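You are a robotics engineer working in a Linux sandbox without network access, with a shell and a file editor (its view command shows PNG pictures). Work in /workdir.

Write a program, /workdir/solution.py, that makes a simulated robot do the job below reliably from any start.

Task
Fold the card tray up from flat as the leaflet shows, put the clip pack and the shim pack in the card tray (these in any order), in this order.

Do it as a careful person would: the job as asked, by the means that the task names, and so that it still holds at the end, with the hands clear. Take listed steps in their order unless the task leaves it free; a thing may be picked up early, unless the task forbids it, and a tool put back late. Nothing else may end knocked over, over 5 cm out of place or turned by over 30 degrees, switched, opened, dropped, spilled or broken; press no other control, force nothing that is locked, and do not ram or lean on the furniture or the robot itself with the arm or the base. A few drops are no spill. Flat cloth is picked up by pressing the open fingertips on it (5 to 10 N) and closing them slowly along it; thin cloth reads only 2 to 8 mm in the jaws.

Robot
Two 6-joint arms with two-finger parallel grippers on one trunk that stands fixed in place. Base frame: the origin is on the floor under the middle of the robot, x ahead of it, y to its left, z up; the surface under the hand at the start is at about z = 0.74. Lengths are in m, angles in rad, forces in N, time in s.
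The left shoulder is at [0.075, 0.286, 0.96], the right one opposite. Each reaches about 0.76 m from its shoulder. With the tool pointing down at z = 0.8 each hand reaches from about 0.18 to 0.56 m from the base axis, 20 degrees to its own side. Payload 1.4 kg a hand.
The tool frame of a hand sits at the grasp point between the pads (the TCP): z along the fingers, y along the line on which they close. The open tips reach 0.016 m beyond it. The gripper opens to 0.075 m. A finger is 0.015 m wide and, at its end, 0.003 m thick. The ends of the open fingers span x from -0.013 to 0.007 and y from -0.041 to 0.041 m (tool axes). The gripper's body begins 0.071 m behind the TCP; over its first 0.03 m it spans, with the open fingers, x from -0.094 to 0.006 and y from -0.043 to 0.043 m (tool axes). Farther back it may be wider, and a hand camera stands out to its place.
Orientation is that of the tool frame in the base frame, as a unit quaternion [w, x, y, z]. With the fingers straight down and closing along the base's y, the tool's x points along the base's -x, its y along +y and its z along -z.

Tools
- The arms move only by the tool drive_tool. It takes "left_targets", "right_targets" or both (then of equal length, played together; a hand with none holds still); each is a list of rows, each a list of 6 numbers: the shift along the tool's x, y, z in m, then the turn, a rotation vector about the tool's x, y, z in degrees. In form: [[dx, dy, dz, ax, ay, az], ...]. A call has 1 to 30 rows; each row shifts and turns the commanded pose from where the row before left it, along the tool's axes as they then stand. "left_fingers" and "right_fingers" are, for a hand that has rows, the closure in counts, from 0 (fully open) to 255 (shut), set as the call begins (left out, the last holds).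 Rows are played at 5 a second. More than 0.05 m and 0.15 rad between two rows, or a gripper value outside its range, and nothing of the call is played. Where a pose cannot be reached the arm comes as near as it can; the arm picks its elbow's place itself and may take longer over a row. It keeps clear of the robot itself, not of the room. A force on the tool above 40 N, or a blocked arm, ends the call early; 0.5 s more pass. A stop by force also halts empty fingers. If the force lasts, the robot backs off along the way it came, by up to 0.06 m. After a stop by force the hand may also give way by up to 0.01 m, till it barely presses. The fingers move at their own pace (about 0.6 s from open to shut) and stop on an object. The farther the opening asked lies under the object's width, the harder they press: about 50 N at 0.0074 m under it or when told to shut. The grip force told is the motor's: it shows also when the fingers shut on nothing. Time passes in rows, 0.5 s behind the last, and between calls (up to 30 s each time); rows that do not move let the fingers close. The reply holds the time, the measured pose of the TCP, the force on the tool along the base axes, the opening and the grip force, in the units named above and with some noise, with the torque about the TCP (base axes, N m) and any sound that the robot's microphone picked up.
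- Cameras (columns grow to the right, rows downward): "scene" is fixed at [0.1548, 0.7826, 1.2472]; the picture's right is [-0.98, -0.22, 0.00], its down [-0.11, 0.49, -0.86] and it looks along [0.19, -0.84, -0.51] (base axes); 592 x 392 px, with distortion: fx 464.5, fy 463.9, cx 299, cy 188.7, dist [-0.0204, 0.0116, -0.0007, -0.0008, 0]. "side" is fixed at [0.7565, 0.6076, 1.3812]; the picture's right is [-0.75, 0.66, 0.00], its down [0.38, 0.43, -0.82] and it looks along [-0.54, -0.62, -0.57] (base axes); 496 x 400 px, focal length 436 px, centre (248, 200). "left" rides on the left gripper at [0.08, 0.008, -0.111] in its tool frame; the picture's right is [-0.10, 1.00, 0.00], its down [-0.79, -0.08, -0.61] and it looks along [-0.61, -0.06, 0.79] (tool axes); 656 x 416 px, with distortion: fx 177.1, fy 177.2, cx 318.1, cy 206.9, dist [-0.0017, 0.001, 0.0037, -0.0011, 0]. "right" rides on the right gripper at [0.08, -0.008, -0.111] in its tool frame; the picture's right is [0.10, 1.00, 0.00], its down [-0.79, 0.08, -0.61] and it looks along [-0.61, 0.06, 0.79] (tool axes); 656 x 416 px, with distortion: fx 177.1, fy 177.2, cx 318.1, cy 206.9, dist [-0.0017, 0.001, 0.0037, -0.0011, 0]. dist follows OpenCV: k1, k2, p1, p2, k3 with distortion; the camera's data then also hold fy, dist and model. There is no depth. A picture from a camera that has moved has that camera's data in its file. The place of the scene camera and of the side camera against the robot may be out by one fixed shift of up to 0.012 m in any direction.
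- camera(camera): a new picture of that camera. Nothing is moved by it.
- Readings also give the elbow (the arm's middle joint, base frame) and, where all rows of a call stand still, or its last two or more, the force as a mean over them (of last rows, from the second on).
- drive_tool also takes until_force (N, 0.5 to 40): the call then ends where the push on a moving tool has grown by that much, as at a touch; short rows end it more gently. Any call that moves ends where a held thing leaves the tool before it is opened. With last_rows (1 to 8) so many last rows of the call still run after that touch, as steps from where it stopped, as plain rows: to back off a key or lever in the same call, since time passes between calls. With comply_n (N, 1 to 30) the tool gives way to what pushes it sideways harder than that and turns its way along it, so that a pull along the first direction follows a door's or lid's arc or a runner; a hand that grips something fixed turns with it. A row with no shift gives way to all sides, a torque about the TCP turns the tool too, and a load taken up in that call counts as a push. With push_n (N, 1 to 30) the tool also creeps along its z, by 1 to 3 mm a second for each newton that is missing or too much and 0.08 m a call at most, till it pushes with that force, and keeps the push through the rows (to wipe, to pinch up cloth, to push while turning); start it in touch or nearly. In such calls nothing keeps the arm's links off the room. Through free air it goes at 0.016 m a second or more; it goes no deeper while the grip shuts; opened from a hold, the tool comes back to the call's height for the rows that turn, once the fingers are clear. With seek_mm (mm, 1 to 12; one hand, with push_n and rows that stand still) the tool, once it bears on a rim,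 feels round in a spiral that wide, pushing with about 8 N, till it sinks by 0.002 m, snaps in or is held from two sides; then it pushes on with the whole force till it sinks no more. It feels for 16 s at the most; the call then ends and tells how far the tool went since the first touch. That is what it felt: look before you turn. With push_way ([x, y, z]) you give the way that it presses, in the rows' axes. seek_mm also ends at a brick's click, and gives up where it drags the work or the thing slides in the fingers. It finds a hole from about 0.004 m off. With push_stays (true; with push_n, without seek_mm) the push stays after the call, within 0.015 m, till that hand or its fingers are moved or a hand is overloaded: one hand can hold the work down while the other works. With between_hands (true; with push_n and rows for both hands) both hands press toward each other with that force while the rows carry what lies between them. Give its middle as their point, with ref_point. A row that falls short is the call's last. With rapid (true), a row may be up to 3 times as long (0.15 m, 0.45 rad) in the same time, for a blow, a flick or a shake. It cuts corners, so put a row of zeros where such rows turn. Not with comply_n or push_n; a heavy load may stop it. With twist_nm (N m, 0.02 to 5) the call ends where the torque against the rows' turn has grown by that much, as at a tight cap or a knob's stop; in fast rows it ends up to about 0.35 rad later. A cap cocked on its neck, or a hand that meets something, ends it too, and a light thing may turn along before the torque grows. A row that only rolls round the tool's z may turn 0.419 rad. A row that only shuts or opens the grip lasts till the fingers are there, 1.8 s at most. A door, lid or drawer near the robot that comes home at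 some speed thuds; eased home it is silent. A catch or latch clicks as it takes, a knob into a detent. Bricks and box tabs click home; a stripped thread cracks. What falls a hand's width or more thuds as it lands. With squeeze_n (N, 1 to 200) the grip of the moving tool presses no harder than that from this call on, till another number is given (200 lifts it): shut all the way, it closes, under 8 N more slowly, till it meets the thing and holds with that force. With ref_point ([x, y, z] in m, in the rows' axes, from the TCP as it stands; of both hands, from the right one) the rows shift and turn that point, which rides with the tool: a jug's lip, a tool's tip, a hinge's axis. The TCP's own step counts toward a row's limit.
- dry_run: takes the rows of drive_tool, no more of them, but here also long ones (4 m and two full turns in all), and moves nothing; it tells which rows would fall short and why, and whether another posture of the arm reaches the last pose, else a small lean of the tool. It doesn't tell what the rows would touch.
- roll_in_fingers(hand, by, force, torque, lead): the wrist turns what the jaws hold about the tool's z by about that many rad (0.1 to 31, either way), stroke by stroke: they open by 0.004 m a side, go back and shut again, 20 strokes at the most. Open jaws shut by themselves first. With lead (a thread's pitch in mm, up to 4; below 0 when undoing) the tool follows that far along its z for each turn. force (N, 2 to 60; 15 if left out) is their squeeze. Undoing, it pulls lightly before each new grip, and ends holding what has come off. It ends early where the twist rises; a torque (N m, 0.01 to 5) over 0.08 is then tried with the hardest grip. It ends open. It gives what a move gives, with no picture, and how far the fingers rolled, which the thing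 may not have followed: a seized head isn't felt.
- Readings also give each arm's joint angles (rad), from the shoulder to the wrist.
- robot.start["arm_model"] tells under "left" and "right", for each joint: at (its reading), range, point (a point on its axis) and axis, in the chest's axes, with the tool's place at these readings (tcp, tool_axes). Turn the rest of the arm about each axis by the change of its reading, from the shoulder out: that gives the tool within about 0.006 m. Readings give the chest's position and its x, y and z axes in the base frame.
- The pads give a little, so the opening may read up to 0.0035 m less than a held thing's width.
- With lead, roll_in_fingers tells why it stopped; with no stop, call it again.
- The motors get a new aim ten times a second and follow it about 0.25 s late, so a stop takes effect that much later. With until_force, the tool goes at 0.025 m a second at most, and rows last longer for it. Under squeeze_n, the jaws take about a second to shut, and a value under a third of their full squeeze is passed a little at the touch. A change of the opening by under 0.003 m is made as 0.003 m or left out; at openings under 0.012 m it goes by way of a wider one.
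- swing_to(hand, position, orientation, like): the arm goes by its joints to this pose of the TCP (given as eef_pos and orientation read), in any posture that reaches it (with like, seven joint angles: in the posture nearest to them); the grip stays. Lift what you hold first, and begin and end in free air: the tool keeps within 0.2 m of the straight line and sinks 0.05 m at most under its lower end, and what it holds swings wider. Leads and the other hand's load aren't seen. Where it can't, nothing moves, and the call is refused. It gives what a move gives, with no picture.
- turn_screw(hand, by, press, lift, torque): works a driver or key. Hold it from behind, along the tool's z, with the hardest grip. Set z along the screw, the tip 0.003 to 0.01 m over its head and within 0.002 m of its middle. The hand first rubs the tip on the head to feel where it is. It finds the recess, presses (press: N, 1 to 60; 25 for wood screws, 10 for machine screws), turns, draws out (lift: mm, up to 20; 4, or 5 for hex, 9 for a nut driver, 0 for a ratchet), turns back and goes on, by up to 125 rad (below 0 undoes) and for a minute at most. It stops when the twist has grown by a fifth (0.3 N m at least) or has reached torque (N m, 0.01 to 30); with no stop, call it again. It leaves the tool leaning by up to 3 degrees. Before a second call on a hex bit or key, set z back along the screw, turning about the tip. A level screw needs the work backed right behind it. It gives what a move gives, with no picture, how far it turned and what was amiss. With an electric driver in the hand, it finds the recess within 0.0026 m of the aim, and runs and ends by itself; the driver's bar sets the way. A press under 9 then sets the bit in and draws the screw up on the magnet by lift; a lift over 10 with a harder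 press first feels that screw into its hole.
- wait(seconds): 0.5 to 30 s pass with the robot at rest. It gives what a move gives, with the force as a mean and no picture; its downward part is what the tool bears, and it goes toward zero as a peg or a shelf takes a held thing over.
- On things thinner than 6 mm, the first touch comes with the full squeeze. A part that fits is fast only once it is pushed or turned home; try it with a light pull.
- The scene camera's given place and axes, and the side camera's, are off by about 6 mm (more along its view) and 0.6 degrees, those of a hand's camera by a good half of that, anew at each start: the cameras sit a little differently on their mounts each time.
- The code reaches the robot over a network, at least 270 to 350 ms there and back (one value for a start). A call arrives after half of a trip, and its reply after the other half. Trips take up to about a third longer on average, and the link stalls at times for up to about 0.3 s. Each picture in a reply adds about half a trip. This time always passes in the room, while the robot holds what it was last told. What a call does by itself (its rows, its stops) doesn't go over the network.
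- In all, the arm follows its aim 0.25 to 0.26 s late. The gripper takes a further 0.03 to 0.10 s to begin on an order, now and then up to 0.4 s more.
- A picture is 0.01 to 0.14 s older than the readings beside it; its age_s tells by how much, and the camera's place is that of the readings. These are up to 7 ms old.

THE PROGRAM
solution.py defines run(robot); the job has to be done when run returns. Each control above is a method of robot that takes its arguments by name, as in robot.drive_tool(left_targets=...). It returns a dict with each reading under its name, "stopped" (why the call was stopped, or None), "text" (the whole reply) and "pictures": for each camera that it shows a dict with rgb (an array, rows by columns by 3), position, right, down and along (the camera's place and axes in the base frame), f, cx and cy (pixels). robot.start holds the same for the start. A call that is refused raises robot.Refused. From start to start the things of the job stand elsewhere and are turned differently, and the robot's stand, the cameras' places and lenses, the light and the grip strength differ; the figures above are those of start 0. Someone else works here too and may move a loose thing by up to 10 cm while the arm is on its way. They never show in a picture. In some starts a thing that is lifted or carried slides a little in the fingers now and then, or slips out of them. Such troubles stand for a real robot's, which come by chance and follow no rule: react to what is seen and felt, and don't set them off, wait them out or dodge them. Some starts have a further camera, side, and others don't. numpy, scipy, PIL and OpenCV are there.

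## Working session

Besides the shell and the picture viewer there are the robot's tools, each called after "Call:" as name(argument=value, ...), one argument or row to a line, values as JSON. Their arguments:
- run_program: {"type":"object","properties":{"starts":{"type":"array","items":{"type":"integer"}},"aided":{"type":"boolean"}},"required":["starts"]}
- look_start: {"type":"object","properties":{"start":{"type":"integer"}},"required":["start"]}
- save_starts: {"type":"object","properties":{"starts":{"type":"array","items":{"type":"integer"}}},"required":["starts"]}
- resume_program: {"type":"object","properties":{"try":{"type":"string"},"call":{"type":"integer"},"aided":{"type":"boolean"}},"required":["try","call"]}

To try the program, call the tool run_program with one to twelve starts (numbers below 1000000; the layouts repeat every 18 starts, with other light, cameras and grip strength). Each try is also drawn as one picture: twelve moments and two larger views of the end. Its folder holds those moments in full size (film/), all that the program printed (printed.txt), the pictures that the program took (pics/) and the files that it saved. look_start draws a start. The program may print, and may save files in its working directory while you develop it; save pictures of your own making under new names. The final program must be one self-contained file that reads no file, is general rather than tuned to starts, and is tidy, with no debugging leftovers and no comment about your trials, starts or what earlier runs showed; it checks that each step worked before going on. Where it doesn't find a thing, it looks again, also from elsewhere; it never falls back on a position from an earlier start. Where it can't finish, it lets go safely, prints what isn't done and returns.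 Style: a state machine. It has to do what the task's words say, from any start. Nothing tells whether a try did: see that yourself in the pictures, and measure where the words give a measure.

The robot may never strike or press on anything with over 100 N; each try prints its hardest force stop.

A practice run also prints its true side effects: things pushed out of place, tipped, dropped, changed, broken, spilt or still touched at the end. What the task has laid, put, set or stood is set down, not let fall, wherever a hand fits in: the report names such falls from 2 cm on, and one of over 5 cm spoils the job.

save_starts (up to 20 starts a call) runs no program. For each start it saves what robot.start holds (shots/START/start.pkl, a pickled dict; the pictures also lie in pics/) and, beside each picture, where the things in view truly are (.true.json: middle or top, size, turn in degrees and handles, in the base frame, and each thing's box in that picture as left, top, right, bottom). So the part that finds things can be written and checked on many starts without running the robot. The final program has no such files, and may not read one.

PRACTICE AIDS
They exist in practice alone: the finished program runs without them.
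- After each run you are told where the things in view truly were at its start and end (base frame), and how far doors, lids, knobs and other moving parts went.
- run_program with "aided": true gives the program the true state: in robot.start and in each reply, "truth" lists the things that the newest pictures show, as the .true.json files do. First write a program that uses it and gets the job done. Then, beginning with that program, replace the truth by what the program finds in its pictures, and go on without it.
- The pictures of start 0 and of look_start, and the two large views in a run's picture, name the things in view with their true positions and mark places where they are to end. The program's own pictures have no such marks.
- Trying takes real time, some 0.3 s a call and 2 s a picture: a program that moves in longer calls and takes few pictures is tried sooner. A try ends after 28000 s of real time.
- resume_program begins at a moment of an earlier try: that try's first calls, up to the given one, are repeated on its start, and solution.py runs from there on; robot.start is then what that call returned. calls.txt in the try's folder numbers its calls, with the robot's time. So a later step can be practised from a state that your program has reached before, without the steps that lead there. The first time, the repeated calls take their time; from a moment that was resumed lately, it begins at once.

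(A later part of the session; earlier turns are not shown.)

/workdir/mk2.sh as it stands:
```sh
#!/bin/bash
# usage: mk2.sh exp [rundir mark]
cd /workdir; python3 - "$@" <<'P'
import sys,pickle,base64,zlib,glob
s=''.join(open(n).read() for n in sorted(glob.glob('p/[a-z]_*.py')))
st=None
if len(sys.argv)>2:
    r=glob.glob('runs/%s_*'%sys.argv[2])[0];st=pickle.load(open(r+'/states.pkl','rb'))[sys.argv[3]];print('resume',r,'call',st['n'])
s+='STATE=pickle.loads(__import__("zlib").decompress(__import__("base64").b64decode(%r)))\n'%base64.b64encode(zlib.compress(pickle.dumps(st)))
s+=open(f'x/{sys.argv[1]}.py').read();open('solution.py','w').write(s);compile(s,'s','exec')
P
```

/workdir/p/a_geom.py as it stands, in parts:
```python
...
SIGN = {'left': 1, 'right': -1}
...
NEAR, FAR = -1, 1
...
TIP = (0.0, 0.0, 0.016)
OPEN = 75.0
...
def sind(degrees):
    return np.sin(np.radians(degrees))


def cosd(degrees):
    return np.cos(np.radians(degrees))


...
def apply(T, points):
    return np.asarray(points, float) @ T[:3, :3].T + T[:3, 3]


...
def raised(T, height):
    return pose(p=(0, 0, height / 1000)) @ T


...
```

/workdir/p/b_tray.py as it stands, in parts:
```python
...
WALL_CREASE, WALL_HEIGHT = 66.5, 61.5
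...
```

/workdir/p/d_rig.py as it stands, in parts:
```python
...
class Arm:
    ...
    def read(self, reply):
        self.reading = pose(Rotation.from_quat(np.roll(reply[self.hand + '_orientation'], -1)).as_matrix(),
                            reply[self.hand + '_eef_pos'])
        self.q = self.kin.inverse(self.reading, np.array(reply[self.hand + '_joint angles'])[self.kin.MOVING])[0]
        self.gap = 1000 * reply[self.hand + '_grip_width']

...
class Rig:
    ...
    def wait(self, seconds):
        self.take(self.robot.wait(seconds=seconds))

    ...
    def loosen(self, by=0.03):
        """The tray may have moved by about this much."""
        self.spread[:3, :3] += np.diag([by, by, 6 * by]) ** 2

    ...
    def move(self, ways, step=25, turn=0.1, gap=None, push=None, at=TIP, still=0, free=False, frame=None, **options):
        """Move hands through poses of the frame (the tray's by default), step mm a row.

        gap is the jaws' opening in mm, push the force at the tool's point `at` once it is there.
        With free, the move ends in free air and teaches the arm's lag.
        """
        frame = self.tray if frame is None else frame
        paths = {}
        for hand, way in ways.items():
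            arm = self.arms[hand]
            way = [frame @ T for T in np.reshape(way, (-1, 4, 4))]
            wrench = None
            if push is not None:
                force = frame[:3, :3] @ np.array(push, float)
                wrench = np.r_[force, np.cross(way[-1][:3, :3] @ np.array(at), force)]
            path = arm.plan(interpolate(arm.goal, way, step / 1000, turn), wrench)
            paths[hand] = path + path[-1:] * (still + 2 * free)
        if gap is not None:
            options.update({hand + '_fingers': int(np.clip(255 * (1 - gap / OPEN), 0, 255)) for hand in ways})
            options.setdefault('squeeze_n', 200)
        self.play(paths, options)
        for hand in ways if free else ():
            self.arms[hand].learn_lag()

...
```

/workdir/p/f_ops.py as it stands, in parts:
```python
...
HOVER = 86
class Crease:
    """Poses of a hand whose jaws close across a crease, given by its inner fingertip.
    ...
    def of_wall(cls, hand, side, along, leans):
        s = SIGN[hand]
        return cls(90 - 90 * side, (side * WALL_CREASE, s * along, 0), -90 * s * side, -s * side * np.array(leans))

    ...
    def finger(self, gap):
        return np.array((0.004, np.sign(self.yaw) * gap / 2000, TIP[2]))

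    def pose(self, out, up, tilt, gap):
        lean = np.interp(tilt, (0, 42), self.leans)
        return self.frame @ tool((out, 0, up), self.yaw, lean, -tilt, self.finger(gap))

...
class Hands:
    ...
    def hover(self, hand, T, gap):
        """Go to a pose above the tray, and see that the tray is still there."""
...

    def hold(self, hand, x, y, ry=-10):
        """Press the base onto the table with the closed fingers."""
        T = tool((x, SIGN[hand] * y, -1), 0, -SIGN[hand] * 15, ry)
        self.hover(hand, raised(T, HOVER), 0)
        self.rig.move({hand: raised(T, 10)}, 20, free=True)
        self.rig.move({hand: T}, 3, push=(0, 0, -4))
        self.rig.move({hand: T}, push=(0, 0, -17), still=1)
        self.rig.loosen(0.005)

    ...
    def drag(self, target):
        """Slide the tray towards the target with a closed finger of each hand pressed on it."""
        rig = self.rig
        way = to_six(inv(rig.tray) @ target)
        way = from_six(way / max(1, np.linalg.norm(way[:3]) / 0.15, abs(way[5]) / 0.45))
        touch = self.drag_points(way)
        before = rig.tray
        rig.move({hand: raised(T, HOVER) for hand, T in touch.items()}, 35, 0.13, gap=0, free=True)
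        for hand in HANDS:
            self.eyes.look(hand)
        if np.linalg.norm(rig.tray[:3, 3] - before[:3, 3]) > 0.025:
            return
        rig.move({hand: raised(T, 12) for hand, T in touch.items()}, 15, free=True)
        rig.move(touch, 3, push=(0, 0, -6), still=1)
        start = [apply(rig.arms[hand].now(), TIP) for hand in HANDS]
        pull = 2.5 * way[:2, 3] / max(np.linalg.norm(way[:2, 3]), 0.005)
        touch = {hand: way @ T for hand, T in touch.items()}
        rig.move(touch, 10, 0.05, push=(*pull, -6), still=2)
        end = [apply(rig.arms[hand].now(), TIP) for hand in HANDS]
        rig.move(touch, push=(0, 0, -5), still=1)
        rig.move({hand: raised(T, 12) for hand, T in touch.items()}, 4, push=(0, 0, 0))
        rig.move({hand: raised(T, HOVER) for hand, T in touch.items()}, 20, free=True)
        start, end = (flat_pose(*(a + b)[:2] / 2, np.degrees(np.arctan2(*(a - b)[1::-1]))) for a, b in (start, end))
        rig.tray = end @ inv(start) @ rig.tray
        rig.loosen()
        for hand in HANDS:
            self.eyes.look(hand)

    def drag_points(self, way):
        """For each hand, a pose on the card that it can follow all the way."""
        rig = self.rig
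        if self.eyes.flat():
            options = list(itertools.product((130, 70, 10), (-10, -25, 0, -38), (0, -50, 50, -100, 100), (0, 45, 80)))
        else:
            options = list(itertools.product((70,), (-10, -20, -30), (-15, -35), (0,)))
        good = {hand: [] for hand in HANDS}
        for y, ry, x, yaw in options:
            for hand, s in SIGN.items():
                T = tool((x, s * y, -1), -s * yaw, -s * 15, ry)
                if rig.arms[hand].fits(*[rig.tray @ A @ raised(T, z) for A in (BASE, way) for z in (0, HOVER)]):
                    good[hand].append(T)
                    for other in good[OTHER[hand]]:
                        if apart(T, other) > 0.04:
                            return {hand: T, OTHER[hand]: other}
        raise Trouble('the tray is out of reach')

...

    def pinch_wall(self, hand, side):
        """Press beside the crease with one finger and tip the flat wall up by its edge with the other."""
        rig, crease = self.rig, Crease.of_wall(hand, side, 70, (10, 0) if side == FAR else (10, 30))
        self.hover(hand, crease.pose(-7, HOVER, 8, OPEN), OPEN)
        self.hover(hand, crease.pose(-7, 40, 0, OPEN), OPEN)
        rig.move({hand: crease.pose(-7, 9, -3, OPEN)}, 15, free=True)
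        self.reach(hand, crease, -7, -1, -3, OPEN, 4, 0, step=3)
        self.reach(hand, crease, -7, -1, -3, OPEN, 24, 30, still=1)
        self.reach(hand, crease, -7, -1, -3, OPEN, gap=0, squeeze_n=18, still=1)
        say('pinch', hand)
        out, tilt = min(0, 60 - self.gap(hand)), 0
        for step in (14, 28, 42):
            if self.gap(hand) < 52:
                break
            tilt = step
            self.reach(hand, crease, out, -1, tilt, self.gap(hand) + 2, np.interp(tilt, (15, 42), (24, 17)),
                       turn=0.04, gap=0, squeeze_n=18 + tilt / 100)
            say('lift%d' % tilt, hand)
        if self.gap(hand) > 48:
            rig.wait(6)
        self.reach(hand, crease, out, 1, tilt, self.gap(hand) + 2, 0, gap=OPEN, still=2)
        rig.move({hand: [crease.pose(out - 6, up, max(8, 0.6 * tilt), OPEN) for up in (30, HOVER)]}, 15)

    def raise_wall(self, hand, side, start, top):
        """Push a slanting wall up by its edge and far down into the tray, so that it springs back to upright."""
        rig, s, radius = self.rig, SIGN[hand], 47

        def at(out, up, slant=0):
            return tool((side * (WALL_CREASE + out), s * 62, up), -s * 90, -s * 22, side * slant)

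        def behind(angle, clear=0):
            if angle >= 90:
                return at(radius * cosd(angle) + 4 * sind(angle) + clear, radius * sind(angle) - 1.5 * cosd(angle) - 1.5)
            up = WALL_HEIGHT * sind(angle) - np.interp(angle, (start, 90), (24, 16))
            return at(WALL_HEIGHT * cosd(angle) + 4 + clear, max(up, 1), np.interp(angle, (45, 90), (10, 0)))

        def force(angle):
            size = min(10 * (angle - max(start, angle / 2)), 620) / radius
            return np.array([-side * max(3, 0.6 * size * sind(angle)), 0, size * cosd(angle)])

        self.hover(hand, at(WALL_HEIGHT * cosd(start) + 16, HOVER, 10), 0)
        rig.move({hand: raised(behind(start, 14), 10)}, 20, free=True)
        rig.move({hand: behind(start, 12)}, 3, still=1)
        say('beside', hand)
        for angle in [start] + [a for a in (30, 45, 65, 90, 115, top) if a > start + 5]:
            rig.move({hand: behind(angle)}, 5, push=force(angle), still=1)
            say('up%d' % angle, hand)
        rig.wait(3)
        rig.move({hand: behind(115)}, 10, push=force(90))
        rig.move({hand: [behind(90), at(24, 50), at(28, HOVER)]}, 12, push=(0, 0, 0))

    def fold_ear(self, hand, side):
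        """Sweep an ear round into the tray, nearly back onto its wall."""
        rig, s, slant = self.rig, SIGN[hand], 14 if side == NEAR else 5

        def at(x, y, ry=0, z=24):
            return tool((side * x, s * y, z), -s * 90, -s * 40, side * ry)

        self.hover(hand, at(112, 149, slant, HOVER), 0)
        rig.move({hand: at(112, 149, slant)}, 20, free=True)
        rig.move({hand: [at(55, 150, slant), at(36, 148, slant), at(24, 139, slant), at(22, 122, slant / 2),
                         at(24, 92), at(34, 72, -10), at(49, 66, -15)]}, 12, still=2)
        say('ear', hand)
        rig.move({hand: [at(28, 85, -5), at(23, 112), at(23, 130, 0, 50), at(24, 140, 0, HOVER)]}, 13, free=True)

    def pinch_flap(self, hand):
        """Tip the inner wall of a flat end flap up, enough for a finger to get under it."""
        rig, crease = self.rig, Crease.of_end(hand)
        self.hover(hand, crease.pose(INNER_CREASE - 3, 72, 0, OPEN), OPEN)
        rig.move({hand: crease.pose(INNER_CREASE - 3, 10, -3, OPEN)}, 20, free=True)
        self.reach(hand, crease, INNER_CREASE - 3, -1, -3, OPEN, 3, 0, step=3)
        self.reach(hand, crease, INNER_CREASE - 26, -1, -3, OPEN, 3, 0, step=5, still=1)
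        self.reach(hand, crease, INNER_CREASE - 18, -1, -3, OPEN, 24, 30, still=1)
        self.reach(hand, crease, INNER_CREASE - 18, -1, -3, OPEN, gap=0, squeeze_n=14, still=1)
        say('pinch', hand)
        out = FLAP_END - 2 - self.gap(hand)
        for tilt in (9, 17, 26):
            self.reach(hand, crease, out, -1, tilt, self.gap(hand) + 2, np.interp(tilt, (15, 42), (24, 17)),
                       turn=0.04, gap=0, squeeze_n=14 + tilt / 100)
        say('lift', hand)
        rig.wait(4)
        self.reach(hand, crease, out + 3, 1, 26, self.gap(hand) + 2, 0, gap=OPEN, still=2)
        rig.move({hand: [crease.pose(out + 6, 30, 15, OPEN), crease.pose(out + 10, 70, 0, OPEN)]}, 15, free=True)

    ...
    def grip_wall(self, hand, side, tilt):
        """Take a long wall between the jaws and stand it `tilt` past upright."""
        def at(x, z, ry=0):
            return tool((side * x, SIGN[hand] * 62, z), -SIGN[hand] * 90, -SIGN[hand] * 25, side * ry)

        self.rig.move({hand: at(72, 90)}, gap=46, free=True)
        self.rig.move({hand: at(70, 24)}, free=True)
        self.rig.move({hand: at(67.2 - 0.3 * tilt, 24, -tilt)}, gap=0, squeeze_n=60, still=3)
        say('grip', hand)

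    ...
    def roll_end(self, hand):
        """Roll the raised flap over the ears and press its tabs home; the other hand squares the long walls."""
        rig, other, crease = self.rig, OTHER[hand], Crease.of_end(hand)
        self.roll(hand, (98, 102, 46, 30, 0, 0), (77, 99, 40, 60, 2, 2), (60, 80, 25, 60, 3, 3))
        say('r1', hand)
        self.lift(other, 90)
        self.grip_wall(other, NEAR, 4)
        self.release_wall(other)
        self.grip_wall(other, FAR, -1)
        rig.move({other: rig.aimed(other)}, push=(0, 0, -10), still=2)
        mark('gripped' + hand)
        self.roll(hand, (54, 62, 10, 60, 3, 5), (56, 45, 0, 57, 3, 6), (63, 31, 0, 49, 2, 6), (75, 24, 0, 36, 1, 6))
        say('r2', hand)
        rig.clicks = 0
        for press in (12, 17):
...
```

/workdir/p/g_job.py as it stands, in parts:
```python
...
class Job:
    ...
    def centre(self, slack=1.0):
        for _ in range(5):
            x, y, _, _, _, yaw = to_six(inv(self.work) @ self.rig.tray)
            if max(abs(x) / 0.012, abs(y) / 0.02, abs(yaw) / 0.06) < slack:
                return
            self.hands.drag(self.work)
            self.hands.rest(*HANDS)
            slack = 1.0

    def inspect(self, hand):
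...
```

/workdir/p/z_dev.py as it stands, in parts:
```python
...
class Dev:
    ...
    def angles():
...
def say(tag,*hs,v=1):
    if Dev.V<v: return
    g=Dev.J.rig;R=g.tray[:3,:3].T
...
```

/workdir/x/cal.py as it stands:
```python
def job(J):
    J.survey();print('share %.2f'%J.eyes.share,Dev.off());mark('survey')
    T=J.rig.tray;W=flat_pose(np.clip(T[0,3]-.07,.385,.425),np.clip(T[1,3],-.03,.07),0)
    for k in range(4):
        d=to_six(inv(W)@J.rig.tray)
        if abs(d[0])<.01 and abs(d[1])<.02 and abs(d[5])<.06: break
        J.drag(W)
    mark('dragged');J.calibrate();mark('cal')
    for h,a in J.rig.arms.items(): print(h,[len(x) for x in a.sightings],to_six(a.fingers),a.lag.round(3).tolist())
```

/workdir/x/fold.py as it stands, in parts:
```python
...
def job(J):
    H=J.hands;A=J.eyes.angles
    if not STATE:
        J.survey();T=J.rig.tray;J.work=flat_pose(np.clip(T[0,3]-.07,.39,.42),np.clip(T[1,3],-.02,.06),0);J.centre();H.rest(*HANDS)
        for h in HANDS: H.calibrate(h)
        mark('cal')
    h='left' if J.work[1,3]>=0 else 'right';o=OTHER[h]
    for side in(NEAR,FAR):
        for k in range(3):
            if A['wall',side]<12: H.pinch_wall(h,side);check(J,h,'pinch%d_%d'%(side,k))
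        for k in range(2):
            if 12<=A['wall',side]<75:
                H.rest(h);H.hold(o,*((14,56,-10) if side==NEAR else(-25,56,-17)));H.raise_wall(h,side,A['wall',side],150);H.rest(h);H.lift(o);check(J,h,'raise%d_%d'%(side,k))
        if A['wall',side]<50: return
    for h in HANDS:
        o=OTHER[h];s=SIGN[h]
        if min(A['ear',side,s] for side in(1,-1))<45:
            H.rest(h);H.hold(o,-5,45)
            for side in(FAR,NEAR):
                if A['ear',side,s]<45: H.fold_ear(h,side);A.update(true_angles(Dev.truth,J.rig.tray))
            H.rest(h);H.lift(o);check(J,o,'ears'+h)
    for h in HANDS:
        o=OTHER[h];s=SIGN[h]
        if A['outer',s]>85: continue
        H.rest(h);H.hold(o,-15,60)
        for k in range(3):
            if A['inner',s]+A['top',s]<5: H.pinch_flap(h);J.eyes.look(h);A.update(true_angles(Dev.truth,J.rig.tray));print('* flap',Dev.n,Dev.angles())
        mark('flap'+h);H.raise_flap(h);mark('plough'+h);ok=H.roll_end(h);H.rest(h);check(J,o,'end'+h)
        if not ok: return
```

```bash
cd /workdir && python3 - <<'E'
s=open('p/f_ops.py').read()
a=s.index("    def raise_wall(");b=s.index("    def fold_ear(")
s=s[:a]+'''    def raise_wall(self, hand, side, start, top):
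        """Push a slanting wall up by its edge and far down into the tray, so that it springs back to upright."""
        rig, crease, radius = self.rig, Crease.of_wall(hand, side, 62, (22, 22)), 46
        low = max(0, WALL_HEIGHT * sind(start) - 28)

        def stage(angle, clear=0):
            up = np.interp(angle, (start, 50, 90), (low + 1, max(low + 1, 24), 38)) if start < 50 else 36
            tilt, gap = np.interp(angle, (60, 90, 115, 150), (0, 14, 14, 0)), np.interp(angle, (50, 90), (OPEN, 40))
            out = WALL_HEIGHT * cosd(angle) + 1.5 + (WALL_HEIGHT * sind(angle) - up) * sind(tilt)
            if angle > 100:
                out, up = radius * cosd(angle) + 1.5, radius * sind(angle) - 1.5 * cosd(angle) - 1.5
            return crease.pose(out + clear, up, tilt, -gap), gap

        def force(angle):
            size = min(10 * (angle - max(start, angle / 2)), 620) / (radius if angle > 100 else WALL_HEIGHT)
            return np.array([-side * max(3, 0.6 * size * sind(angle)), 0, size * cosd(angle)])

        beside, gap = stage(start, 11)
        self.hover(hand, raised(beside, HOVER - low), gap)
        rig.move({hand: raised(beside, 10)}, 20, free=True)
        rig.move({hand: beside}, 3, still=1)
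        say('beside', hand)
        for angle in [start] + [a for a in (35, 50, 70, 90, 115, top) if a > start + 5]:
            T, gap = stage(angle)
            rig.move({hand: T}, 5, 0.06, gap=gap, push=force(angle), at=crease.finger(-gap), still=1)
            say('up%d' % angle, hand)
        rig.wait(3)
        rig.move({hand: stage(115)[0]}, 10, push=force(90))
        rig.move({hand: [crease.pose(out, up, 0, -gap) for out, up in ((8, 44), (24, 50), (26, HOVER))]}, 12,
                 push=(0, 0, 0))

'''+s[b:]
s=s.replace('''    def pinch_wall(self, hand, side):''','''    def pinch_wall(self, hand, side, tilts):''').replace("for step in (14, 28, 42):","for step in tilts:")
s=s.replace('''            tilt = step
''','''            out, tilt = min(0, 60 - self.gap(hand)), step
''')
s=s.replace('''        pull = 2.5 * way[:2, 3] / max(np.linalg.norm(way[:2, 3]), 0.005)
        touch = {hand: way @ T for hand, T in touch.items()}
        rig.move(touch, 10, 0.05, push=(*pull, -6), still=2)
''','''        shifts = {hand: apply(way @ T, TIP) - apply(T, TIP) for hand, T in touch.items()}
        pulls = {hand: 3 * shift / max(np.linalg.norm(shift), 0.006) - (0, 0, 6) for hand, shift in shifts.items()}
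        touch = {hand: way @ T for hand, T in touch.items()}
        rig.move(touch, 10, 0.05, push=pulls, still=2)
''').replace("itertools.product((70,), (-10","itertools.product((84,), (-10")
s=s.replace('''    def hold(self, hand, x, y, ry=-10):''','''    def hold(self, hand, x, y, ry=-10, brace=0):''').replace("push=(0, 0, -17), still=1)","push=(brace, 0, -18), still=1)")
open('p/f_ops.py','w').write(s)
s=open('p/d_rig.py').read()
s=s.replace("force = frame[:3, :3] @ np.array(push, float)","force = frame[:3, :3] @ np.array(push[hand] if isinstance(push, dict) else push, float)")
open('p/d_rig.py','w').write(s)
s=open('p/g_job.py').read()
s=s.replace("range(5)","range(4)").replace("abs(yaw) / 0.06) < slack","abs(yaw) / 0.07) < slack").replace("            slack = 1.0\n","            slack = 1.3\n")
open('p/g_job.py','w').write(s)
s=open('x/fold.py').read()
s=s.replace("for k in range(3):\n            if A['wall',side]<12: H.pinch_wall(h,side);","for k in range(4):\n            if A['wall',side]<19: H.pinch_wall(h,side,(12,22) if A['wall',side]<6 else (14,28,42));")
s=s.replace("(14,56,-10) if side==NEAR else(-25,56,-17)","(14,56,-10,-3) if side==NEAR else(-25,56,-17,3)").replace("np.clip(T[0,3]-.07,.39,.42)","np.clip(T[0,3]-.07,.39,.41)")
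open('x/fold.py','w').write(s)
E
cat sim2.py; ./mk2.sh fold 062 pinch-1_0
```

```text
# offline reach/clearance check with a perfect robot
import sys,pickle,json
from scipy.spatial import cKDTree
exec(open('/workdir/solution.py').read());exec(open('/workdir/src/hull.py').read())
class Fake:
    Refused=KeyError
    def __init__(s,n): s.start=pickle.load(open(f'shots/{n}/start.pkl','rb'));s.r={k:v for k,v in s.start.items() if k!='pictures'};s.M={}
    def wait(s,**k): return s.r
    def drive_tool(s,**a):
        rig=Dev.J.rig;P={h:rig.arms[h].command for h in HANDS};Q={h:rig.arms[h].q for h in HANDS};m=dict(jc=9,body=9,hh=9,turn=0)
        for h in HANDS:
            if h+'_fingers' in a: s.r[h+'_grip_width']=(.075*(1-a[h+'_fingers']/255)+.002*(a.get('squeeze_n',200)<100)) if a.get('squeeze_n',200)>25 else .062 if a['squeeze_n']>10 else .009
        for k in range(max(len(a.get(h+'_targets',[])) for h in HANDS)):
            C={}
            for h in HANDS:
                A=rig.arms[h]
                if h+'_targets' in a:
                    r=np.array(a[h+'_targets'][k]);assert np.linalg.norm(r[:3])<.05 and np.linalg.norm(r[3:])<8.59;P[h]=P[h]@from_six(np.r_[r[:3],np.radians(r[3:])]);Q[h]=A.kin.inverse(P[h],Q[h])[0]
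                    m['jc']=min(m['jc'],np.minimum(Q[h]-A.kin.limits[:,0],A.kin.limits[:,1]-Q[h]).min())
                H=apply(P[h],hull(1000*s.r[h+'_grip_width']));m['body']=min(m['body'],np.maximum(H[:,0]-.155,H[:,2]-.91).min());J=A.kin.chain(Q[h])[2]
                C[h]=H,np.array([J[2]+(J[3]-J[2])*t for t in np.linspace(0,1,8)]+[(J[3]+J[4])/2,J[4],J[5]])
            d=lambda a,b:cKDTree(a).query(b)[0].min();(x,b),(c,e)=C.values();m['hh']=min(m['hh'],d(x,c),d(x,e)-.04,d(b,c)-.04,d(b,e)-.08)
        for h in HANDS:
            s.r[h+'_eef_pos']=P[h][:3,3];s.r[h+'_orientation']=np.roll(Rotation.from_matrix(P[h][:3,:3]).as_quat(),1);s.r[h+'_joint angles']=np.insert(Q[h],2,0)
        for k in m: s.M[k]=min(s.M.get(k,9),m[k])
        return s.r
def setup(n,tray):
    R=Fake(n);J=Dev.J=Job(R);J.rig.tray=tray;Eyes.look=lambda *a,**k:True;Arm.learn_lag=lambda s:None;Dev.V=0;J.hands.rest(*HANDS);return R,J
_solve=Arm.solve
def solve(s,T,q,margin=.05):
    q,t=_solve(s,T,q,margin)
    if margin==.05: M=Dev.J.rig.robot.M;M['turn']=max(M.get('turn2',0),t);M['turn2']=M['turn']
    return q,t
Arm.solve=solve
def trial(R,J,name,f):
    R.M.clear()
    try: f()
    except Trouble as e:
        for a in J.rig.arms.values(): a.relax()
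        J.hands.rest(*HANDS);return name+':'+str(e)
    M=R.M;b=['%s%.3f'%(k,M[k]) for k,t in(('jc',.01),('body',.005),('hh',.028)) if M.get(k,9)<t]+(['turn%.0f'%(57.3*M['turn2'])] if M.get('turn2',0)>.02 else [])
    return name+':'+','.join(b) if b else ''
if __name__=='__main__':
  for a in sys.argv[1:]:
    x,y,yaw=map(float,a.split(','));R,J=setup(6,flat_pose(x,y,yaw));H=J.hands;h='left';o='right';out=[]
    T=lambda n,f:out.append(trial(R,J,n,f))
    T('cal',lambda:H.calibrate(h))
    for side in(NEAR,FAR):
        T('pinch%d'%side,lambda:(H.pinch_wall(h,side),J.inspect(h)));T('raise%d'%side,lambda:(H.raise_wall(h,side,27),J.inspect(h)))
    for side in(NEAR,FAR): T('break%d'%side,lambda:(H.rest(h),H.hold(o,*((14,56,-10) if side==NEAR else(-25,56,-17))),H.break_wall(h,side,150),H.rest(h),H.lift(o),J.inspect(o)))
    for h,o in(HANDS,HANDS[::-1]):
        T('ears'+h,lambda:(H.rest(h),H.hold(o,-5,45),H.fold_ear(h,FAR),H.fold_ear(h,NEAR),H.rest(h),H.lift(o),J.inspect(o)))
        T('end'+h,lambda:(H.rest(h),H.hold(o,-15,60),H.pinch_flap(h),H.raise_flap(h),H.roll_end(h),H.rest(h),J.inspect(o)))
    print(a,*[x for x in out if x],flush=True)
resume runs/062_start16 call 79
```

Call:
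resume_program(
  try="062_start16",
  call=79,
  aided=true,
)

```text
start 16: the program ran to its end; ended at 719 s after 265 calls; force stops 0; side effects: none; picture: runs/065_start16/film.png
truly, at the start (base frame, m): card tray middle [0.491, -0.005, 0.741], turned -88.0 degrees; clip pack middle [0.378, 0.345, 0.753], turned -70.0 degrees; card tray inside top [0.495, -0.005, 0.743], turned -88.0 degrees; shim pack middle [0.518, -0.352, 0.751], turned 29.0 degrees; card tray right front ear middle [0.398, -0.142, 0.741], turned to 0.0 degrees (shut 90.0, open 0.0); card tray front wall middle [0.393, -0.007, 0.741], turned to 0.0 degrees (shut 90.0, open 0.0); card tray left front ear middle [0.391, 0.127, 0.741], turned to 0.0 degrees (shut 90.0, open 0.0); card tray right outer wall middle [0.495, -0.145, 0.741], turned to 0.0 degrees (shut 90.0, open 0.0); card tray right wall top middle [0.496, -0.18, 0.741], turned to 0.0 degrees (shut 90.0, open 0.0); card tray right inner wall middle [0.497, -0.214, 0.741], turned to 0.0 degrees (shut 90.0, open 0.0); card tray left outer wall middle [0.487, 0.135, 0.741], turned to 0.0 degrees (shut 90.0, open 0.0); card tray left wall top middle [0.486, 0.17, 0.741], turned to 0.0 degrees (shut 90.0, open 0.0); card tray left inner wall middle [0.485, 0.204, 0.741], turned to 0.0 degrees (shut 90.0, open 0.0); card tray right back ear middle [0.591, -0.137, 0.741], turned to 0.0 degrees (shut 90.0, open 0.0); card tray back wall middle [0.589, -0.002, 0.741], turned to 0.0 degrees (shut 90.0, open 0.0); card tray left back ear middle [0.584, 0.133, 0.741], turned to 0.0 degrees (shut 90.0, open 0.0)
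truly, at the end (base frame, m): card tray middle [0.418, -0.02, 0.741], turned -92.0 degrees; clip pack middle [0.378, 0.345, 0.753], turned -70.0 degrees; card tray inside top [0.422, -0.02, 0.743], turned -92.0 degrees; shim pack middle [0.518, -0.352, 0.751], turned 29.0 degrees; card tray left wall top middle [0.422, 0.085, 0.805], turned to 80.3 degrees (shut 90.0, open 0.0); card tray left inner wall middle [0.422, 0.081, 0.775], turned to 99.0 degrees (shut 90.0, open 0.0); card tray left outer wall middle [0.422, 0.088, 0.773], turned to 89.6 degrees (shut 90.0, open 0.0); card tray left front ear middle [0.386, 0.086, 0.772], turned to 89.6 degrees (shut 90.0, open 0.0); card tray left back ear middle [0.46, 0.083, 0.773], turned to 89.6 degrees (shut 90.0, open 0.0); card tray front wall middle [0.351, -0.017, 0.773], turned to 90.0 degrees (shut 90.0, open 0.0); card tray back wall middle [0.485, -0.023, 0.773], turned to 88.4 degrees (shut 90.0, open 0.0); card tray right inner wall middle [0.409, -0.22, 0.771], turned to 10.1 degrees (shut 90.0, open 0.0); card tray right front ear middle [0.373, -0.137, 0.772], turned to 62.4 degrees (shut 90.0, open 0.0); card tray right back ear middle [0.455, -0.143, 0.772], turned to 57.5 degrees (shut 90.0, open 0.0); card tray right wall top middle [0.41, -0.194, 0.749], turned to 26.8 degrees (shut 90.0, open 0.0); card tray right outer wall middle [0.412, -0.16, 0.744], turned to 4.7 degrees (shut 90.0, open 0.0)
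truly, parts that move: card tray right front ear turns from 90 (shut) to 0 (open) degrees: 0 at the start, -16 to 141.6 on the way, 62.4 at the end; card tray front wall turns from 90 (shut) to 0 (open) degrees: 0 at the start, 0 to 142.2 on the way, 90 at the end; card tray left front ear turns from 90 (shut) to 0 (open) degrees: 0 at the start, -16 to 140.7 on the way, 89.6 at the end; card tray right outer wall turns from 90 (shut) to 0 (open) degrees: 0 at the start, -0.1 to 6 on the way, 4.7 at the end; card tray right wall top turns from 90 (shut) to 0 (open) degrees: 0 at the start, 0 to 27.1 on the way, 26.8 at the end; card tray right inner wall turns from 90 (shut) to 0 (open) degrees: 0 at the start, -0.2 to 26.1 on the way, 10.1 at the end; card tray left outer wall turns from 90 (shut) to 0 (open) degrees: 0 at the start, -0.1 to 95 on the way, 89.6 at the end; card tray left wall top turns from 90 (shut) to 0 (open) degrees: 0 at the start, 0 to 99.4 on the way, 80.3 at the end
* raise-1_0 107 LfE=-4 RfE=-4 f=82 tray(433 -10 2) off(-5 -13 -1)
* pinch1_0 125 LfE=-4 RfE=-4 b=8 f=82 tray(429 -9 1) off(-3 -13 -1)
* pinch1_1 144 LfE=-4 RfE=-4 b=27 f=82 tray(428 -9 1) off(-3 -12 -2)
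* raise1_0 172 LbE=-2 LfE=-4 RbE=-2 RfE=-4 b=83 f=82 tray(423 -12 -2) off(-5 -11 -1)
* earsleft 197 LbE=75 LfE=74 RbE=-2 RfE=-4 b=75 f=73 tray(423 -12 -2) off(-3 -12 -2)
* earsright 222 LbE=75 LfE=74 RbE=77 RfE=75 b=74 f=74 tray(423 -12 -2) off(-2 -13 -2)
* flap 244 LI=7 LbE=75 LfE=74 RbE=77 RfE=75 b=74 f=74
* endleft 280 LI=99 LO=90 LT=80 LbE=90 LfE=90 RbE=77 RfE=75 b=89 f=88 tray(421 -20 -3) off(-3 -12 -1)
* flap 302 LI=99 LO=90 LT=80 LbE=90 LfE=90 RI=9 RbE=77 RfE=75 b=89 f=88
* endright 344 LI=99 LO=90 LT=80 LbE=90 LfE=90 RI=10 RO=5 RT=27 RbE=58 RfE=62 b=88 f=90 tray(418 -20 -2) off(-3 -12 -2)
```

```bash
cd /workdir && grep -v '^look.*ok' runs/065*/trace.txt | cut -c1-200
```

```text
beside 91 r p(-97 -56 4) e(2 2 2) F(0 0 3) w74.5 | f=22 tray(429 -10 0) off(-6 -11 -1)
up21 92 r p(-84 -53 7) e(3 6 4) F(-6 -2 2) w74.7 | f=21 tray(429 -10 0) off(-6 -11 -1)
up35 93 r p(-81 -53 13) e(-0 5 -0) F(-4 0 -3) w74.7 | f=28 tray(429 -10 0) off(-6 -11 -1)
up50 94 r p(-73 -54 24) e(-3 5 -2) F(-5 0 -5) w74.7 | f=40 tray(429 -10 1) off(-6 -11 -2)
up70 95 r p(-69 -55 32) e(-6 3 2) F(-9 -1 -0) w58.2 | f=55 tray(431 -10 2) off(-8 -11 -3)
up90 96 r p(-49 -55 42) e(5 3 7) F(-9 -2 2) w40.6 | f=84 tray(433 -10 2) off(-10 -11 -3)
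up115 97 r p(-10 -54 34) e(19 4 -4) F(-10 -1 2) w40.6 | f=127 tray(433 -10 2) off(-10 -11 -3)
up150 98 r p(-3 -54 29) e(5 4 5) F(1 2 11) w40.4 | LfE=-11 RfE=-11 f=141 tray(433 -10 2) off(-10 -11 -3)
* raise-1_0 107 LfE=-4 RfE=-4 f=82 tray(433 -10 2) off(-5 -13 -1)
MARK raise-1_0 107
pinch 117 r p(93 -65 -10) e(-4 1 -8) F(2 1 25) w66.6 | LfE=-4 RfE=-4 f=82 tray(432 -10 2) off(-1 -12 -1)
lift12 118 r p(89 -67 -0) e(-5 -1 -7) F(5 2 21) w65.8 | LfE=-4 RfE=-4 b=15 f=82 tray(432 -10 2) off(-1 -12 -1)
lift22 119 r p(88 -67 5) e(-4 -1 -7) F(3 0 19) w59.7 | LfE=-4 RfE=-4 b=24 f=82 tray(432 -10 2) off(-1 -12 -1)
* pinch1_0 125 LfE=-4 RfE=-4 b=8 f=82 tray(429 -9 1) off(-3 -13 -1)
MARK pinch1_0 125
pinch 135 r p(92 -65 -10) e(-5 1 -8) F(3 2 26) w67.2 | LfE=-4 RfE=-4 b=8 f=82 tray(428 -9 1) off(-1 -12 -1)
lift14 136 r p(89 -67 2) e(-3 -1 -6) F(3 1 19) w62.0 | LfE=-4 RfE=-4 b=25 f=82 tray(428 -9 1) off(-1 -12 -1)
lift28 137 r p(87 -67 8) e(-6 -1 -6) F(3 1 17) w58.8 | LfE=-4 RfE=-4 b=38 f=82 tray(428 -9 1) off(-1 -12 -1)
lift42 138 r p(85 -67 16) e(-4 -1 -3) F(-1 -1 18) w58.1 | LfE=-4 RfE=-4 b=52 f=82 tray(428 -9 1) off(-1 -12 -1)
* pinch1_1 144 LfE=-4 RfE=-4 b=27 f=82 tray(428 -9 1) off(-3 -12 -2)
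MARK pinch1_1 144
beside 156 r p(98 -59 5) e(2 -1 3) F(-1 -1 2) w75.0 | LfE=-4 RfE=-4 b=27 f=82 tray(428 -9 1) off(-3 -11 -1)
up27 157 r p(83 -61 1) e(-2 -3 -2) F(6 0 -1) w75.0 | LfE=-4 RfE=-4 b=28 f=82 tray(428 -9 1) off(-3 -11 -1)
up35 158 r p(80 -60 7) e(-1 -2 -4) F(9 1 -1) w75.0 | LfE=-4 RfE=-4 b=34 f=82 tray(428 -9 1) off(-3 -11 -1)
up50 159 r p(69 -61 21) e(-1 -3 -5) F(10 2 -4) w75.0 | LfE=-4 RfE=-4 b=50 f=82 tray(428 -9 1) off(-3 -11 -1)
up70 160 r p(67 -61 28) e(4 -2 -2) F(9 2 -3) w58.2 | LfE=-4 RfE=-4 b=64 f=82 tray(428 -9 1) off(-3 -11 -1)
up90 161 r p(50 -61 33) e(-4 -3 -1) F(7 0 1) w40.6 | LfE=-4 RfE=-4 b=90 f=82 tray(427 -10 1) off(-2 -10 -1)
up115 162 r p(10 -64 22) e(-19 -5 -15) F(9 2 0) w40.8 | LfE=-4 RfE=-4 b=135 f=82 tray(424 -12 -2) off(1 -8 2)
up150 163 r p(5 -63 21) e(-3 -5 -3) F(0 -1 13) w40.6 | LbE=-9 LfE=-4 RbE=-9 RfE=-4 b=140 f=82 tray(423 -12 -2) off(2 -8 2)
* raise1_0 172 LbE=-2 LfE=-4 RbE=-2 RfE=-4 b=83 f=82 tray(423 -12 -2) off(-5 -11 -1)
MARK raise1_0 172
ear 184 l p(38 72 13) e(-11 6 -11) F(2 1 0) w0.0 | LbE=144 LfE=-4 RbE=-2 RfE=-4 b=76 f=82 tray(423 -12 -2) off(1 -12 -2)
ear 190 l p(-41 70 27) e(8 4 3) F(-3 2 1) w0.0 | LbE=75 LfE=141 RbE=-2 RfE=-4 b=75 f=73 tray(423 -12 -2) off(-2 -13 -2)
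* earsleft 197 LbE=75 LfE=74 RbE=-2 RfE=-4 b=75 f=73 tray(423 -12 -2) off(-3 -12 -2)
MARK earsleft 197
ear 209 r p(45 -69 20) e(-4 -3 -4) F(-0 -0 2) w0.0 | LbE=75 LfE=74 RbE=147 RfE=-4 b=74 f=73 tray(423 -12 -2) off(-0 -13 -1)
ear 215 r p(-41 -68 26) e(8 -2 2) F(-3 -2 1) w0.0 | LbE=75 LfE=74 RbE=77 RfE=142 b=74 f=74 tray(423 -12 -2) off(-2 -12 -2)
* earsright 222 LbE=75 LfE=74 RbE=77 RfE=75 b=74 f=74 tray(423 -12 -2) off(-2 -13 -2)
MARK earsright 222
pinch 237 l p(-6 200 -4) e(0 3 -1) F(2 -1 23) w72.0 | LbE=75 LfE=74 RbE=77 RfE=75 b=74 f=74 tray(423 -12 -2) off(-3 -10 -2)
lift 240 l p(-5 198 13) e(1 1 -2) F(-4 4 22) w69.0 | LI=17 LT=14 LbE=84 LfE=74 RbE=77 RfE=75 b=74 f=74 tray(423 -12 -2) off(-3 -10 -2)
* flap 244 LI=7 LbE=75 LfE=74 RbE=77 RfE=75 b=74 f=74
MARK flapleft 244
plough 249 l p(-8 118 92) e(-2 8 -6) F(5 2 -1) w0.0 | LI=15 LO=77 LT=7 LbE=85 LfE=85 RbE=77 RfE=75 b=74 f=74 tray(423 -12 -2) off(-3 -10 -2)
MARK ploughleft 249
r1 252 l p(-6 86 65) e(-0 -1 -2) F(-6 4 2) w59.9 | LI=24 LO=95 LT=42 LbE=109 LfE=107 RbE=77 RfE=75 b=74 f=74 tray(423 -12 -2) off(-3 -10 -2)
grip 257 r p(-64 -64 24) e(2 -2 -0) F(-4 -3 0) w2.1 | LI=23 LO=90 LT=49 LbE=97 LfE=90 RbE=77 RfE=75 b=74 f=92 tray(422 -19 -3) TILT1 off(-2 -3 -1)
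grip 262 r p(68 -61 25) e(1 1 1) F(-6 -4 -0) w2.1 | LI=22 LO=90 LT=49 LbE=90 LfE=90 RbE=77 RfE=75 b=89 f=87 tray(423 -22 -3) off(-3 -0 -1)
MARK grippedleft 263
r2 267 l p(-5 82 14) e(1 -11 -10) F(0 -1 3) w35.9 | LI=52 LO=90 LT=99 LbE=90 LfE=90 RbE=77 RfE=75 b=89 f=86 tray(423 -22 -3) off(-3 -0 -1)
shut 268 l p(-6 95 13) e(0 -9 -6) F(7 -6 4) w8.6 | LI=108 LO=90 LT=72 LbE=90 LfE=90 RbE=77 RfE=75 b=88 f=85 tray(421 -20 -3) off(-1 -2 -1)
slide 270 l p(-6 95 12) e(0 -11 -4) F(2 -4 10) w9.4 | LI=101 LO=90 LT=79 LbE=90 LfE=90 RbE=77 RfE=75 b=89 f=85 tray(421 -20 -3) off(-1 -2 -1)
  ! 271 heard: click, click
slide 271 l p(-6 95 11) e(0 -11 -1) F(-2 -2 14) w9.4 | LI=100 LO=90 LT=80 LbE=90 LfE=90 RbE=77 RfE=75 b=89 f=87 tray(421 -20 -3) off(-1 -2 -1)
* endleft 280 LI=99 LO=90 LT=80 LbE=90 LfE=90 RbE=77 RfE=75 b=89 f=88 tray(421 -20 -3) off(-3 -12 -1)
MARK endleft 280
pinch 295 r p(-8 -200 -5) e(-2 -2 -2) F(-1 -1 18) w73.6 | LI=99 LO=90 LT=80 LbE=90 LfE=90 RbE=77 RfE=75 b=89 f=88 tray(421 -18 -3) off(-4 -14 -2)
lift 298 r p(-8 -201 12) e(-2 -6 -3) F(-1 -2 19) w62.4 | LI=99 LO=90 LT=80 LbE=90 LfE=90 RI=24 RT=8 RbE=77 RfE=75 b=89 f=88 tray(421 -18 -3) off(-4 -14 -2)
* flap 302 LI=99 LO=90 LT=80 LbE=90 LfE=90 RI=9 RbE=77 RfE=75 b=89 f=88
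MARK flapright 302
plough 307 r p(-7 -114 93) e(-1 -4 -5) F(4 -0 -1) w0.0 | LI=99 LO=90 LT=80 LbE=90 LfE=90 RI=10 RO=6 RT=27 RbE=77 RfE=75 b=87 f=86 tray(421 -18 -3) off(-4 -14 -2)
MARK ploughright 307
r1 310 r p(-8 -82 64) e(-2 6 -3) F(-4 -2 1) w60.1 | LI=99 LO=90 LT=80 LbE=90 LfE=90 RI=10 RO=6 RT=27 RbE=77 RfE=75 b=87 f=86 tray(421 -18 -3) off(-4 -14 -2)
grip 315 l p(-61 58 27) e(5 -4 3) F(-6 1 2) w2.1 | LI=99 LO=90 LT=80 LbE=90 LfE=90 RI=10 RO=6 RT=27 RbE=77 RfE=75 b=88 f=90 tray(425 -24 -4) TILT2 off(-8 -8 -1)
grip 320 l p(66 59 23) e(-1 -3 -1) F(-9 2 -1) w2.1 | LI=99 LO=90 LT=80 LbE=90 LfE=90 RI=10 RO=6 RT=27 RbE=77 RfE=75 b=89 f=90 tray(418 -24 -3) off(-1 -8 -2)
MARK grippedright 321
r2 325 r p(-9 -92 12) e(-3 1 -12) F(-0 1 3) w36.0 | LI=99 LO=90 LT=80 LbE=90 LfE=90 RI=10 RO=6 RT=27 RbE=62 RfE=75 b=89 f=90 tray(417 -24 -3) TILT1 off(0 -8 -2)
shut 326 r p(-12 -107 4) e(-6 -3 -15) F(4 4 0) w0.0 | LI=99 LO=90 LT=80 LbE=90 LfE=90 RI=10 RO=6 RT=27 RbE=55 RfE=75 b=89 f=90 tray(417 -24 -3) TILT1 off(0 -8 -2)
slide 328 r p(-12 -108 4) e(-6 -2 -12) F(-1 2 7) w0.0 | LI=99 LO=90 LT=80 LbE=90 LfE=90 RI=10 RO=6 RT=27 RbE=55 RfE=75 b=89 f=90 tray(417 -24 -3) off(0 -8 -2)
slide 329 r p(-12 -108 2) e(-6 -3 -10) F(-2 1 10) w0.0 | LI=99 LO=90 LT=80 LbE=90 LfE=90 RI=10 RO=5 RT=27 RbE=52 RfE=75 b=89 f=90 tray(417 -24 -3) off(0 -8 -2)
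slide 330 r p(-10 -110 -1) e(-4 -4 -10) F(-2 2 13) w0.0 | LI=99 LO=90 LT=80 LbE=90 LfE=90 RI=10 RO=4 RT=27 RbE=45 RfE=75 b=89 f=90 tray(417 -24 -3) off(0 -8 -2)
shut 331 r p(-13 -112 4) e(-7 -8 -15) F(-1 0 -2) w0.0 | LI=99 LO=90 LT=80 LbE=90 LfE=90 RI=10 RO=5 RT=27 RbE=50 RfE=74 b=89 f=90 tray(417 -24 -3) TILT1 off(0 -8 -2)
slide 333 r p(-11 -112 3) e(-5 -6 -13) F(-0 1 10) w0.0 | LI=99 LO=90 LT=80 LbE=90 LfE=90 RI=10 RO=5 RT=27 RbE=51 RfE=74 b=89 f=90 tray(417 -24 -3) off(0 -8 -2)
slide 334 r p(-10 -113 -3) e(-4 -8 -15) F(-2 -0 13) w0.0 | LI=99 LO=90 LT=80 LbE=90 LfE=90 RI=10 RO=4 RT=27 RbE=35 RfE=71 b=89 f=90 tray(417 -24 -3) off(0 -8 -2)
slide 335 r p(-10 -113 -4) e(-4 -8 -13) F(-2 2 17) w0.0 | LI=99 LO=90 LT=80 LbE=90 LfE=90 RI=10 RO=4 RT=27 RbE=34 RfE=71 b=88 f=90 tray(417 -24 -3) off(0 -8 -2)
* endright 344 LI=99 LO=90 LT=80 LbE=90 LfE=90 RI=10 RO=5 RT=27 RbE=58 RfE=62 b=88 f=90 tray(418 -20 -2) off(-3 -12 -2)
MARK endright 344
MARK end 344
cpu 13
```

```bash
cd /workdir && python3 - <<'E'
s=open('p/f_ops.py').read()
a=s.index("    def fold_ear(");b=s.index("    def pinch_flap(")
s=s[:a]+'''    def fold_ear(self, hand, side):
        """Sweep an ear round into the tray and pinch it back against its wall, so that it springs back to square."""
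        rig, slant = self.rig, 14 if side == NEAR else 5

        def at(x, y, tilt=0, up=24, gap=OPEN):
            return Crease.of_wall(hand, side, y, (40, 40)).pose(x - WALL_CREASE, up, tilt, gap)

        self.hover(hand, at(112, 149, -slant, HOVER, 0), 0)
        rig.move({hand: at(112, 149, -slant, gap=0)}, 20, free=True)
        rig.move({hand: at(70, 150, -slant, gap=30)}, 12, gap=30)
        rig.move({hand: [at(37, 148, -slant), at(25, 139, -slant), at(23, 122, -slant / 2), at(25, 92), at(32, 70)]},
                 12, gap=OPEN, still=1)
        say('swept', hand)
        rig.move({hand: at(57, 70, gap=12)}, gap=12, squeeze_n=30, still=5)
        say('ear', hand)
        rig.move({hand: at(31, 70)}, gap=OPEN, still=2)
        rig.move({hand: [at(27, 88), at(24, 112), at(24, 130, 0, 50), at(25, 140, 0, HOVER)]}, 13, free=True)

'''+s[b:]
s=s.replace('''        self.rig.move({hand: at(72, 90)}, gap=46, free=True)
''','''        self.rig.loosen(0.01)
        self.hover(hand, at(72, 90), 46)
''')
s=s.replace('''        say('r1', hand)
''','''        say('r1', hand)
        self.eyes.angles.update({('outer', SIGN[hand]): 92, ('top', SIGN[hand]): 45, ('inner', SIGN[hand]): 24})
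''')
open('p/f_ops.py','w').write(s)
E
./mk2.sh fold 065 raise1_0
```

```text
resume runs/065_start16 call 172
```

Call:
resume_program(
  try="065_start16",
  call=172,
  aided=true,
)

```text
start 16: the program ran to its end; ended at 728 s after 186 calls; force stops 0; side effects: none; picture: runs/066_start16/film.png
truly, at the start (base frame, m): card tray middle [0.491, -0.005, 0.741], turned -88.0 degrees; clip pack middle [0.378, 0.345, 0.753], turned -70.0 degrees; card tray inside top [0.495, -0.005, 0.743], turned -88.0 degrees; shim pack middle [0.518, -0.352, 0.751], turned 29.0 degrees; card tray right front ear middle [0.398, -0.142, 0.741], turned to 0.0 degrees (shut 90.0, open 0.0); card tray front wall middle [0.393, -0.007, 0.741], turned to 0.0 degrees (shut 90.0, open 0.0); card tray left front ear middle [0.391, 0.127, 0.741], turned to 0.0 degrees (shut 90.0, open 0.0); card tray right outer wall middle [0.495, -0.145, 0.741], turned to 0.0 degrees (shut 90.0, open 0.0); card tray right wall top middle [0.496, -0.18, 0.741], turned to 0.0 degrees (shut 90.0, open 0.0); card tray right inner wall middle [0.497, -0.214, 0.741], turned to 0.0 degrees (shut 90.0, open 0.0); card tray left outer wall middle [0.487, 0.135, 0.741], turned to 0.0 degrees (shut 90.0, open 0.0); card tray left wall top middle [0.486, 0.17, 0.741], turned to 0.0 degrees (shut 90.0, open 0.0); card tray left inner wall middle [0.485, 0.204, 0.741], turned to 0.0 degrees (shut 90.0, open 0.0); card tray right back ear middle [0.591, -0.137, 0.741], turned to 0.0 degrees (shut 90.0, open 0.0); card tray back wall middle [0.589, -0.002, 0.741], turned to 0.0 degrees (shut 90.0, open 0.0); card tray left back ear middle [0.584, 0.133, 0.741], turned to 0.0 degrees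 (shut 90.0, open 0.0)
truly, at the end (base frame, m): card tray middle [0.43, -0.009, 0.741], turned -92.0 degrees; clip pack middle [0.378, 0.345, 0.753], turned -70.0 degrees; card tray inside top [0.434, -0.009, 0.743], turned -92.0 degrees; shim pack middle [0.518, -0.352, 0.751], turned 29.0 degrees; card tray left wall top middle [0.434, 0.096, 0.805], turned to 80.6 degrees (shut 90.0, open 0.0); card tray left inner wall middle [0.434, 0.092, 0.775], turned to 98.7 degrees (shut 90.0, open 0.0); card tray left outer wall middle [0.434, 0.099, 0.773], turned to 89.6 degrees (shut 90.0, open 0.0); card tray left front ear middle [0.398, 0.098, 0.771], turned to 89.6 degrees (shut 90.0, open 0.0); card tray left back ear middle [0.471, 0.094, 0.772], turned to 89.6 degrees (shut 90.0, open 0.0); card tray front wall middle [0.364, -0.006, 0.773], turned to 90.8 degrees (shut 90.0, open 0.0); card tray back wall middle [0.497, -0.012, 0.773], turned to 89.0 degrees (shut 90.0, open 0.0); card tray right wall top middle [0.425, -0.114, 0.805], turned to 80.5 degrees (shut 90.0, open 0.0); card tray right inner wall middle [0.425, -0.11, 0.775], turned to 98.8 degrees (shut 90.0, open 0.0); card tray right front ear middle [0.389, -0.113, 0.771], turned to 89.6 degrees (shut 90.0, open 0.0); card tray right outer wall middle [0.425, -0.117, 0.773], turned to 89.6 degrees (shut 90.0, open 0.0); card tray right back ear middle [0.462, -0.116, 0.772], turned to 89.6 degrees (shut 90.0, open 0.0)
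truly, parts that move: card tray right front ear turns from 90 (shut) to 0 (open) degrees: 0 at the start, -16 to 146.3 on the way, 89.6 at the end; card tray front wall turns from 90 (shut) to 0 (open) degrees: 0 at the start, 0 to 142.2 on the way, 90.8 at the end; card tray left front ear turns from 90 (shut) to 0 (open) degrees: 0 at the start, -16 to 148.7 on the way, 89.6 at the end; card tray right outer wall turns from 90 (shut) to 0 (open) degrees: 0 at the start, -0.1 to 90.4 on the way, 89.6 at the end; card tray right wall top turns from 90 (shut) to 0 (open) degrees: 0 at the start, 0 to 99.8 on the way, 80.5 at the end; card tray right inner wall turns from 90 (shut) to 0 (open) degrees: 0 at the start, -0.1 to 109.8 on the way, 98.8 at the end; card tray left outer wall turns from 90 (shut) to 0 (open) degrees: 0 at the start, -0.1 to 93.5 on the way, 89.6 at the end; card tray left wall top turns from 90 (shut) to 0 (open) degrees: 0 at the start, 0 to 99.4 on the way, 80.6 at the end
* earsleft 203 LbE=78 LfE=80 RbE=-2 RfE=-4 b=80 f=80 tray(424 -12 -2) off(-3 -13 -2)
* earsright 234 LbE=78 LfE=80 RbE=77 RfE=79 b=77 f=79 tray(424 -13 -2) off(-3 -13 -2)
* flap 256 LI=8 LbE=78 LfE=80 RbE=77 RfE=79 b=77 f=79
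* endleft 296 LI=99 LO=90 LT=80 LbE=90 LfE=90 RbE=77 RfE=79 b=90 f=88 tray(426 -20 -3) off(-3 -12 -2)
* flap 318 LI=99 LO=90 LT=80 LbE=90 LfE=90 RI=10 RbE=77 RfE=79 b=90 f=88
* endright 358 LI=99 LO=90 LT=81 LbE=90 LfE=90 RI=99 RO=90 RT=80 RbE=90 RfE=90 b=89 f=91 tray(430 -9 -2) off(-4 -11 -2)
```

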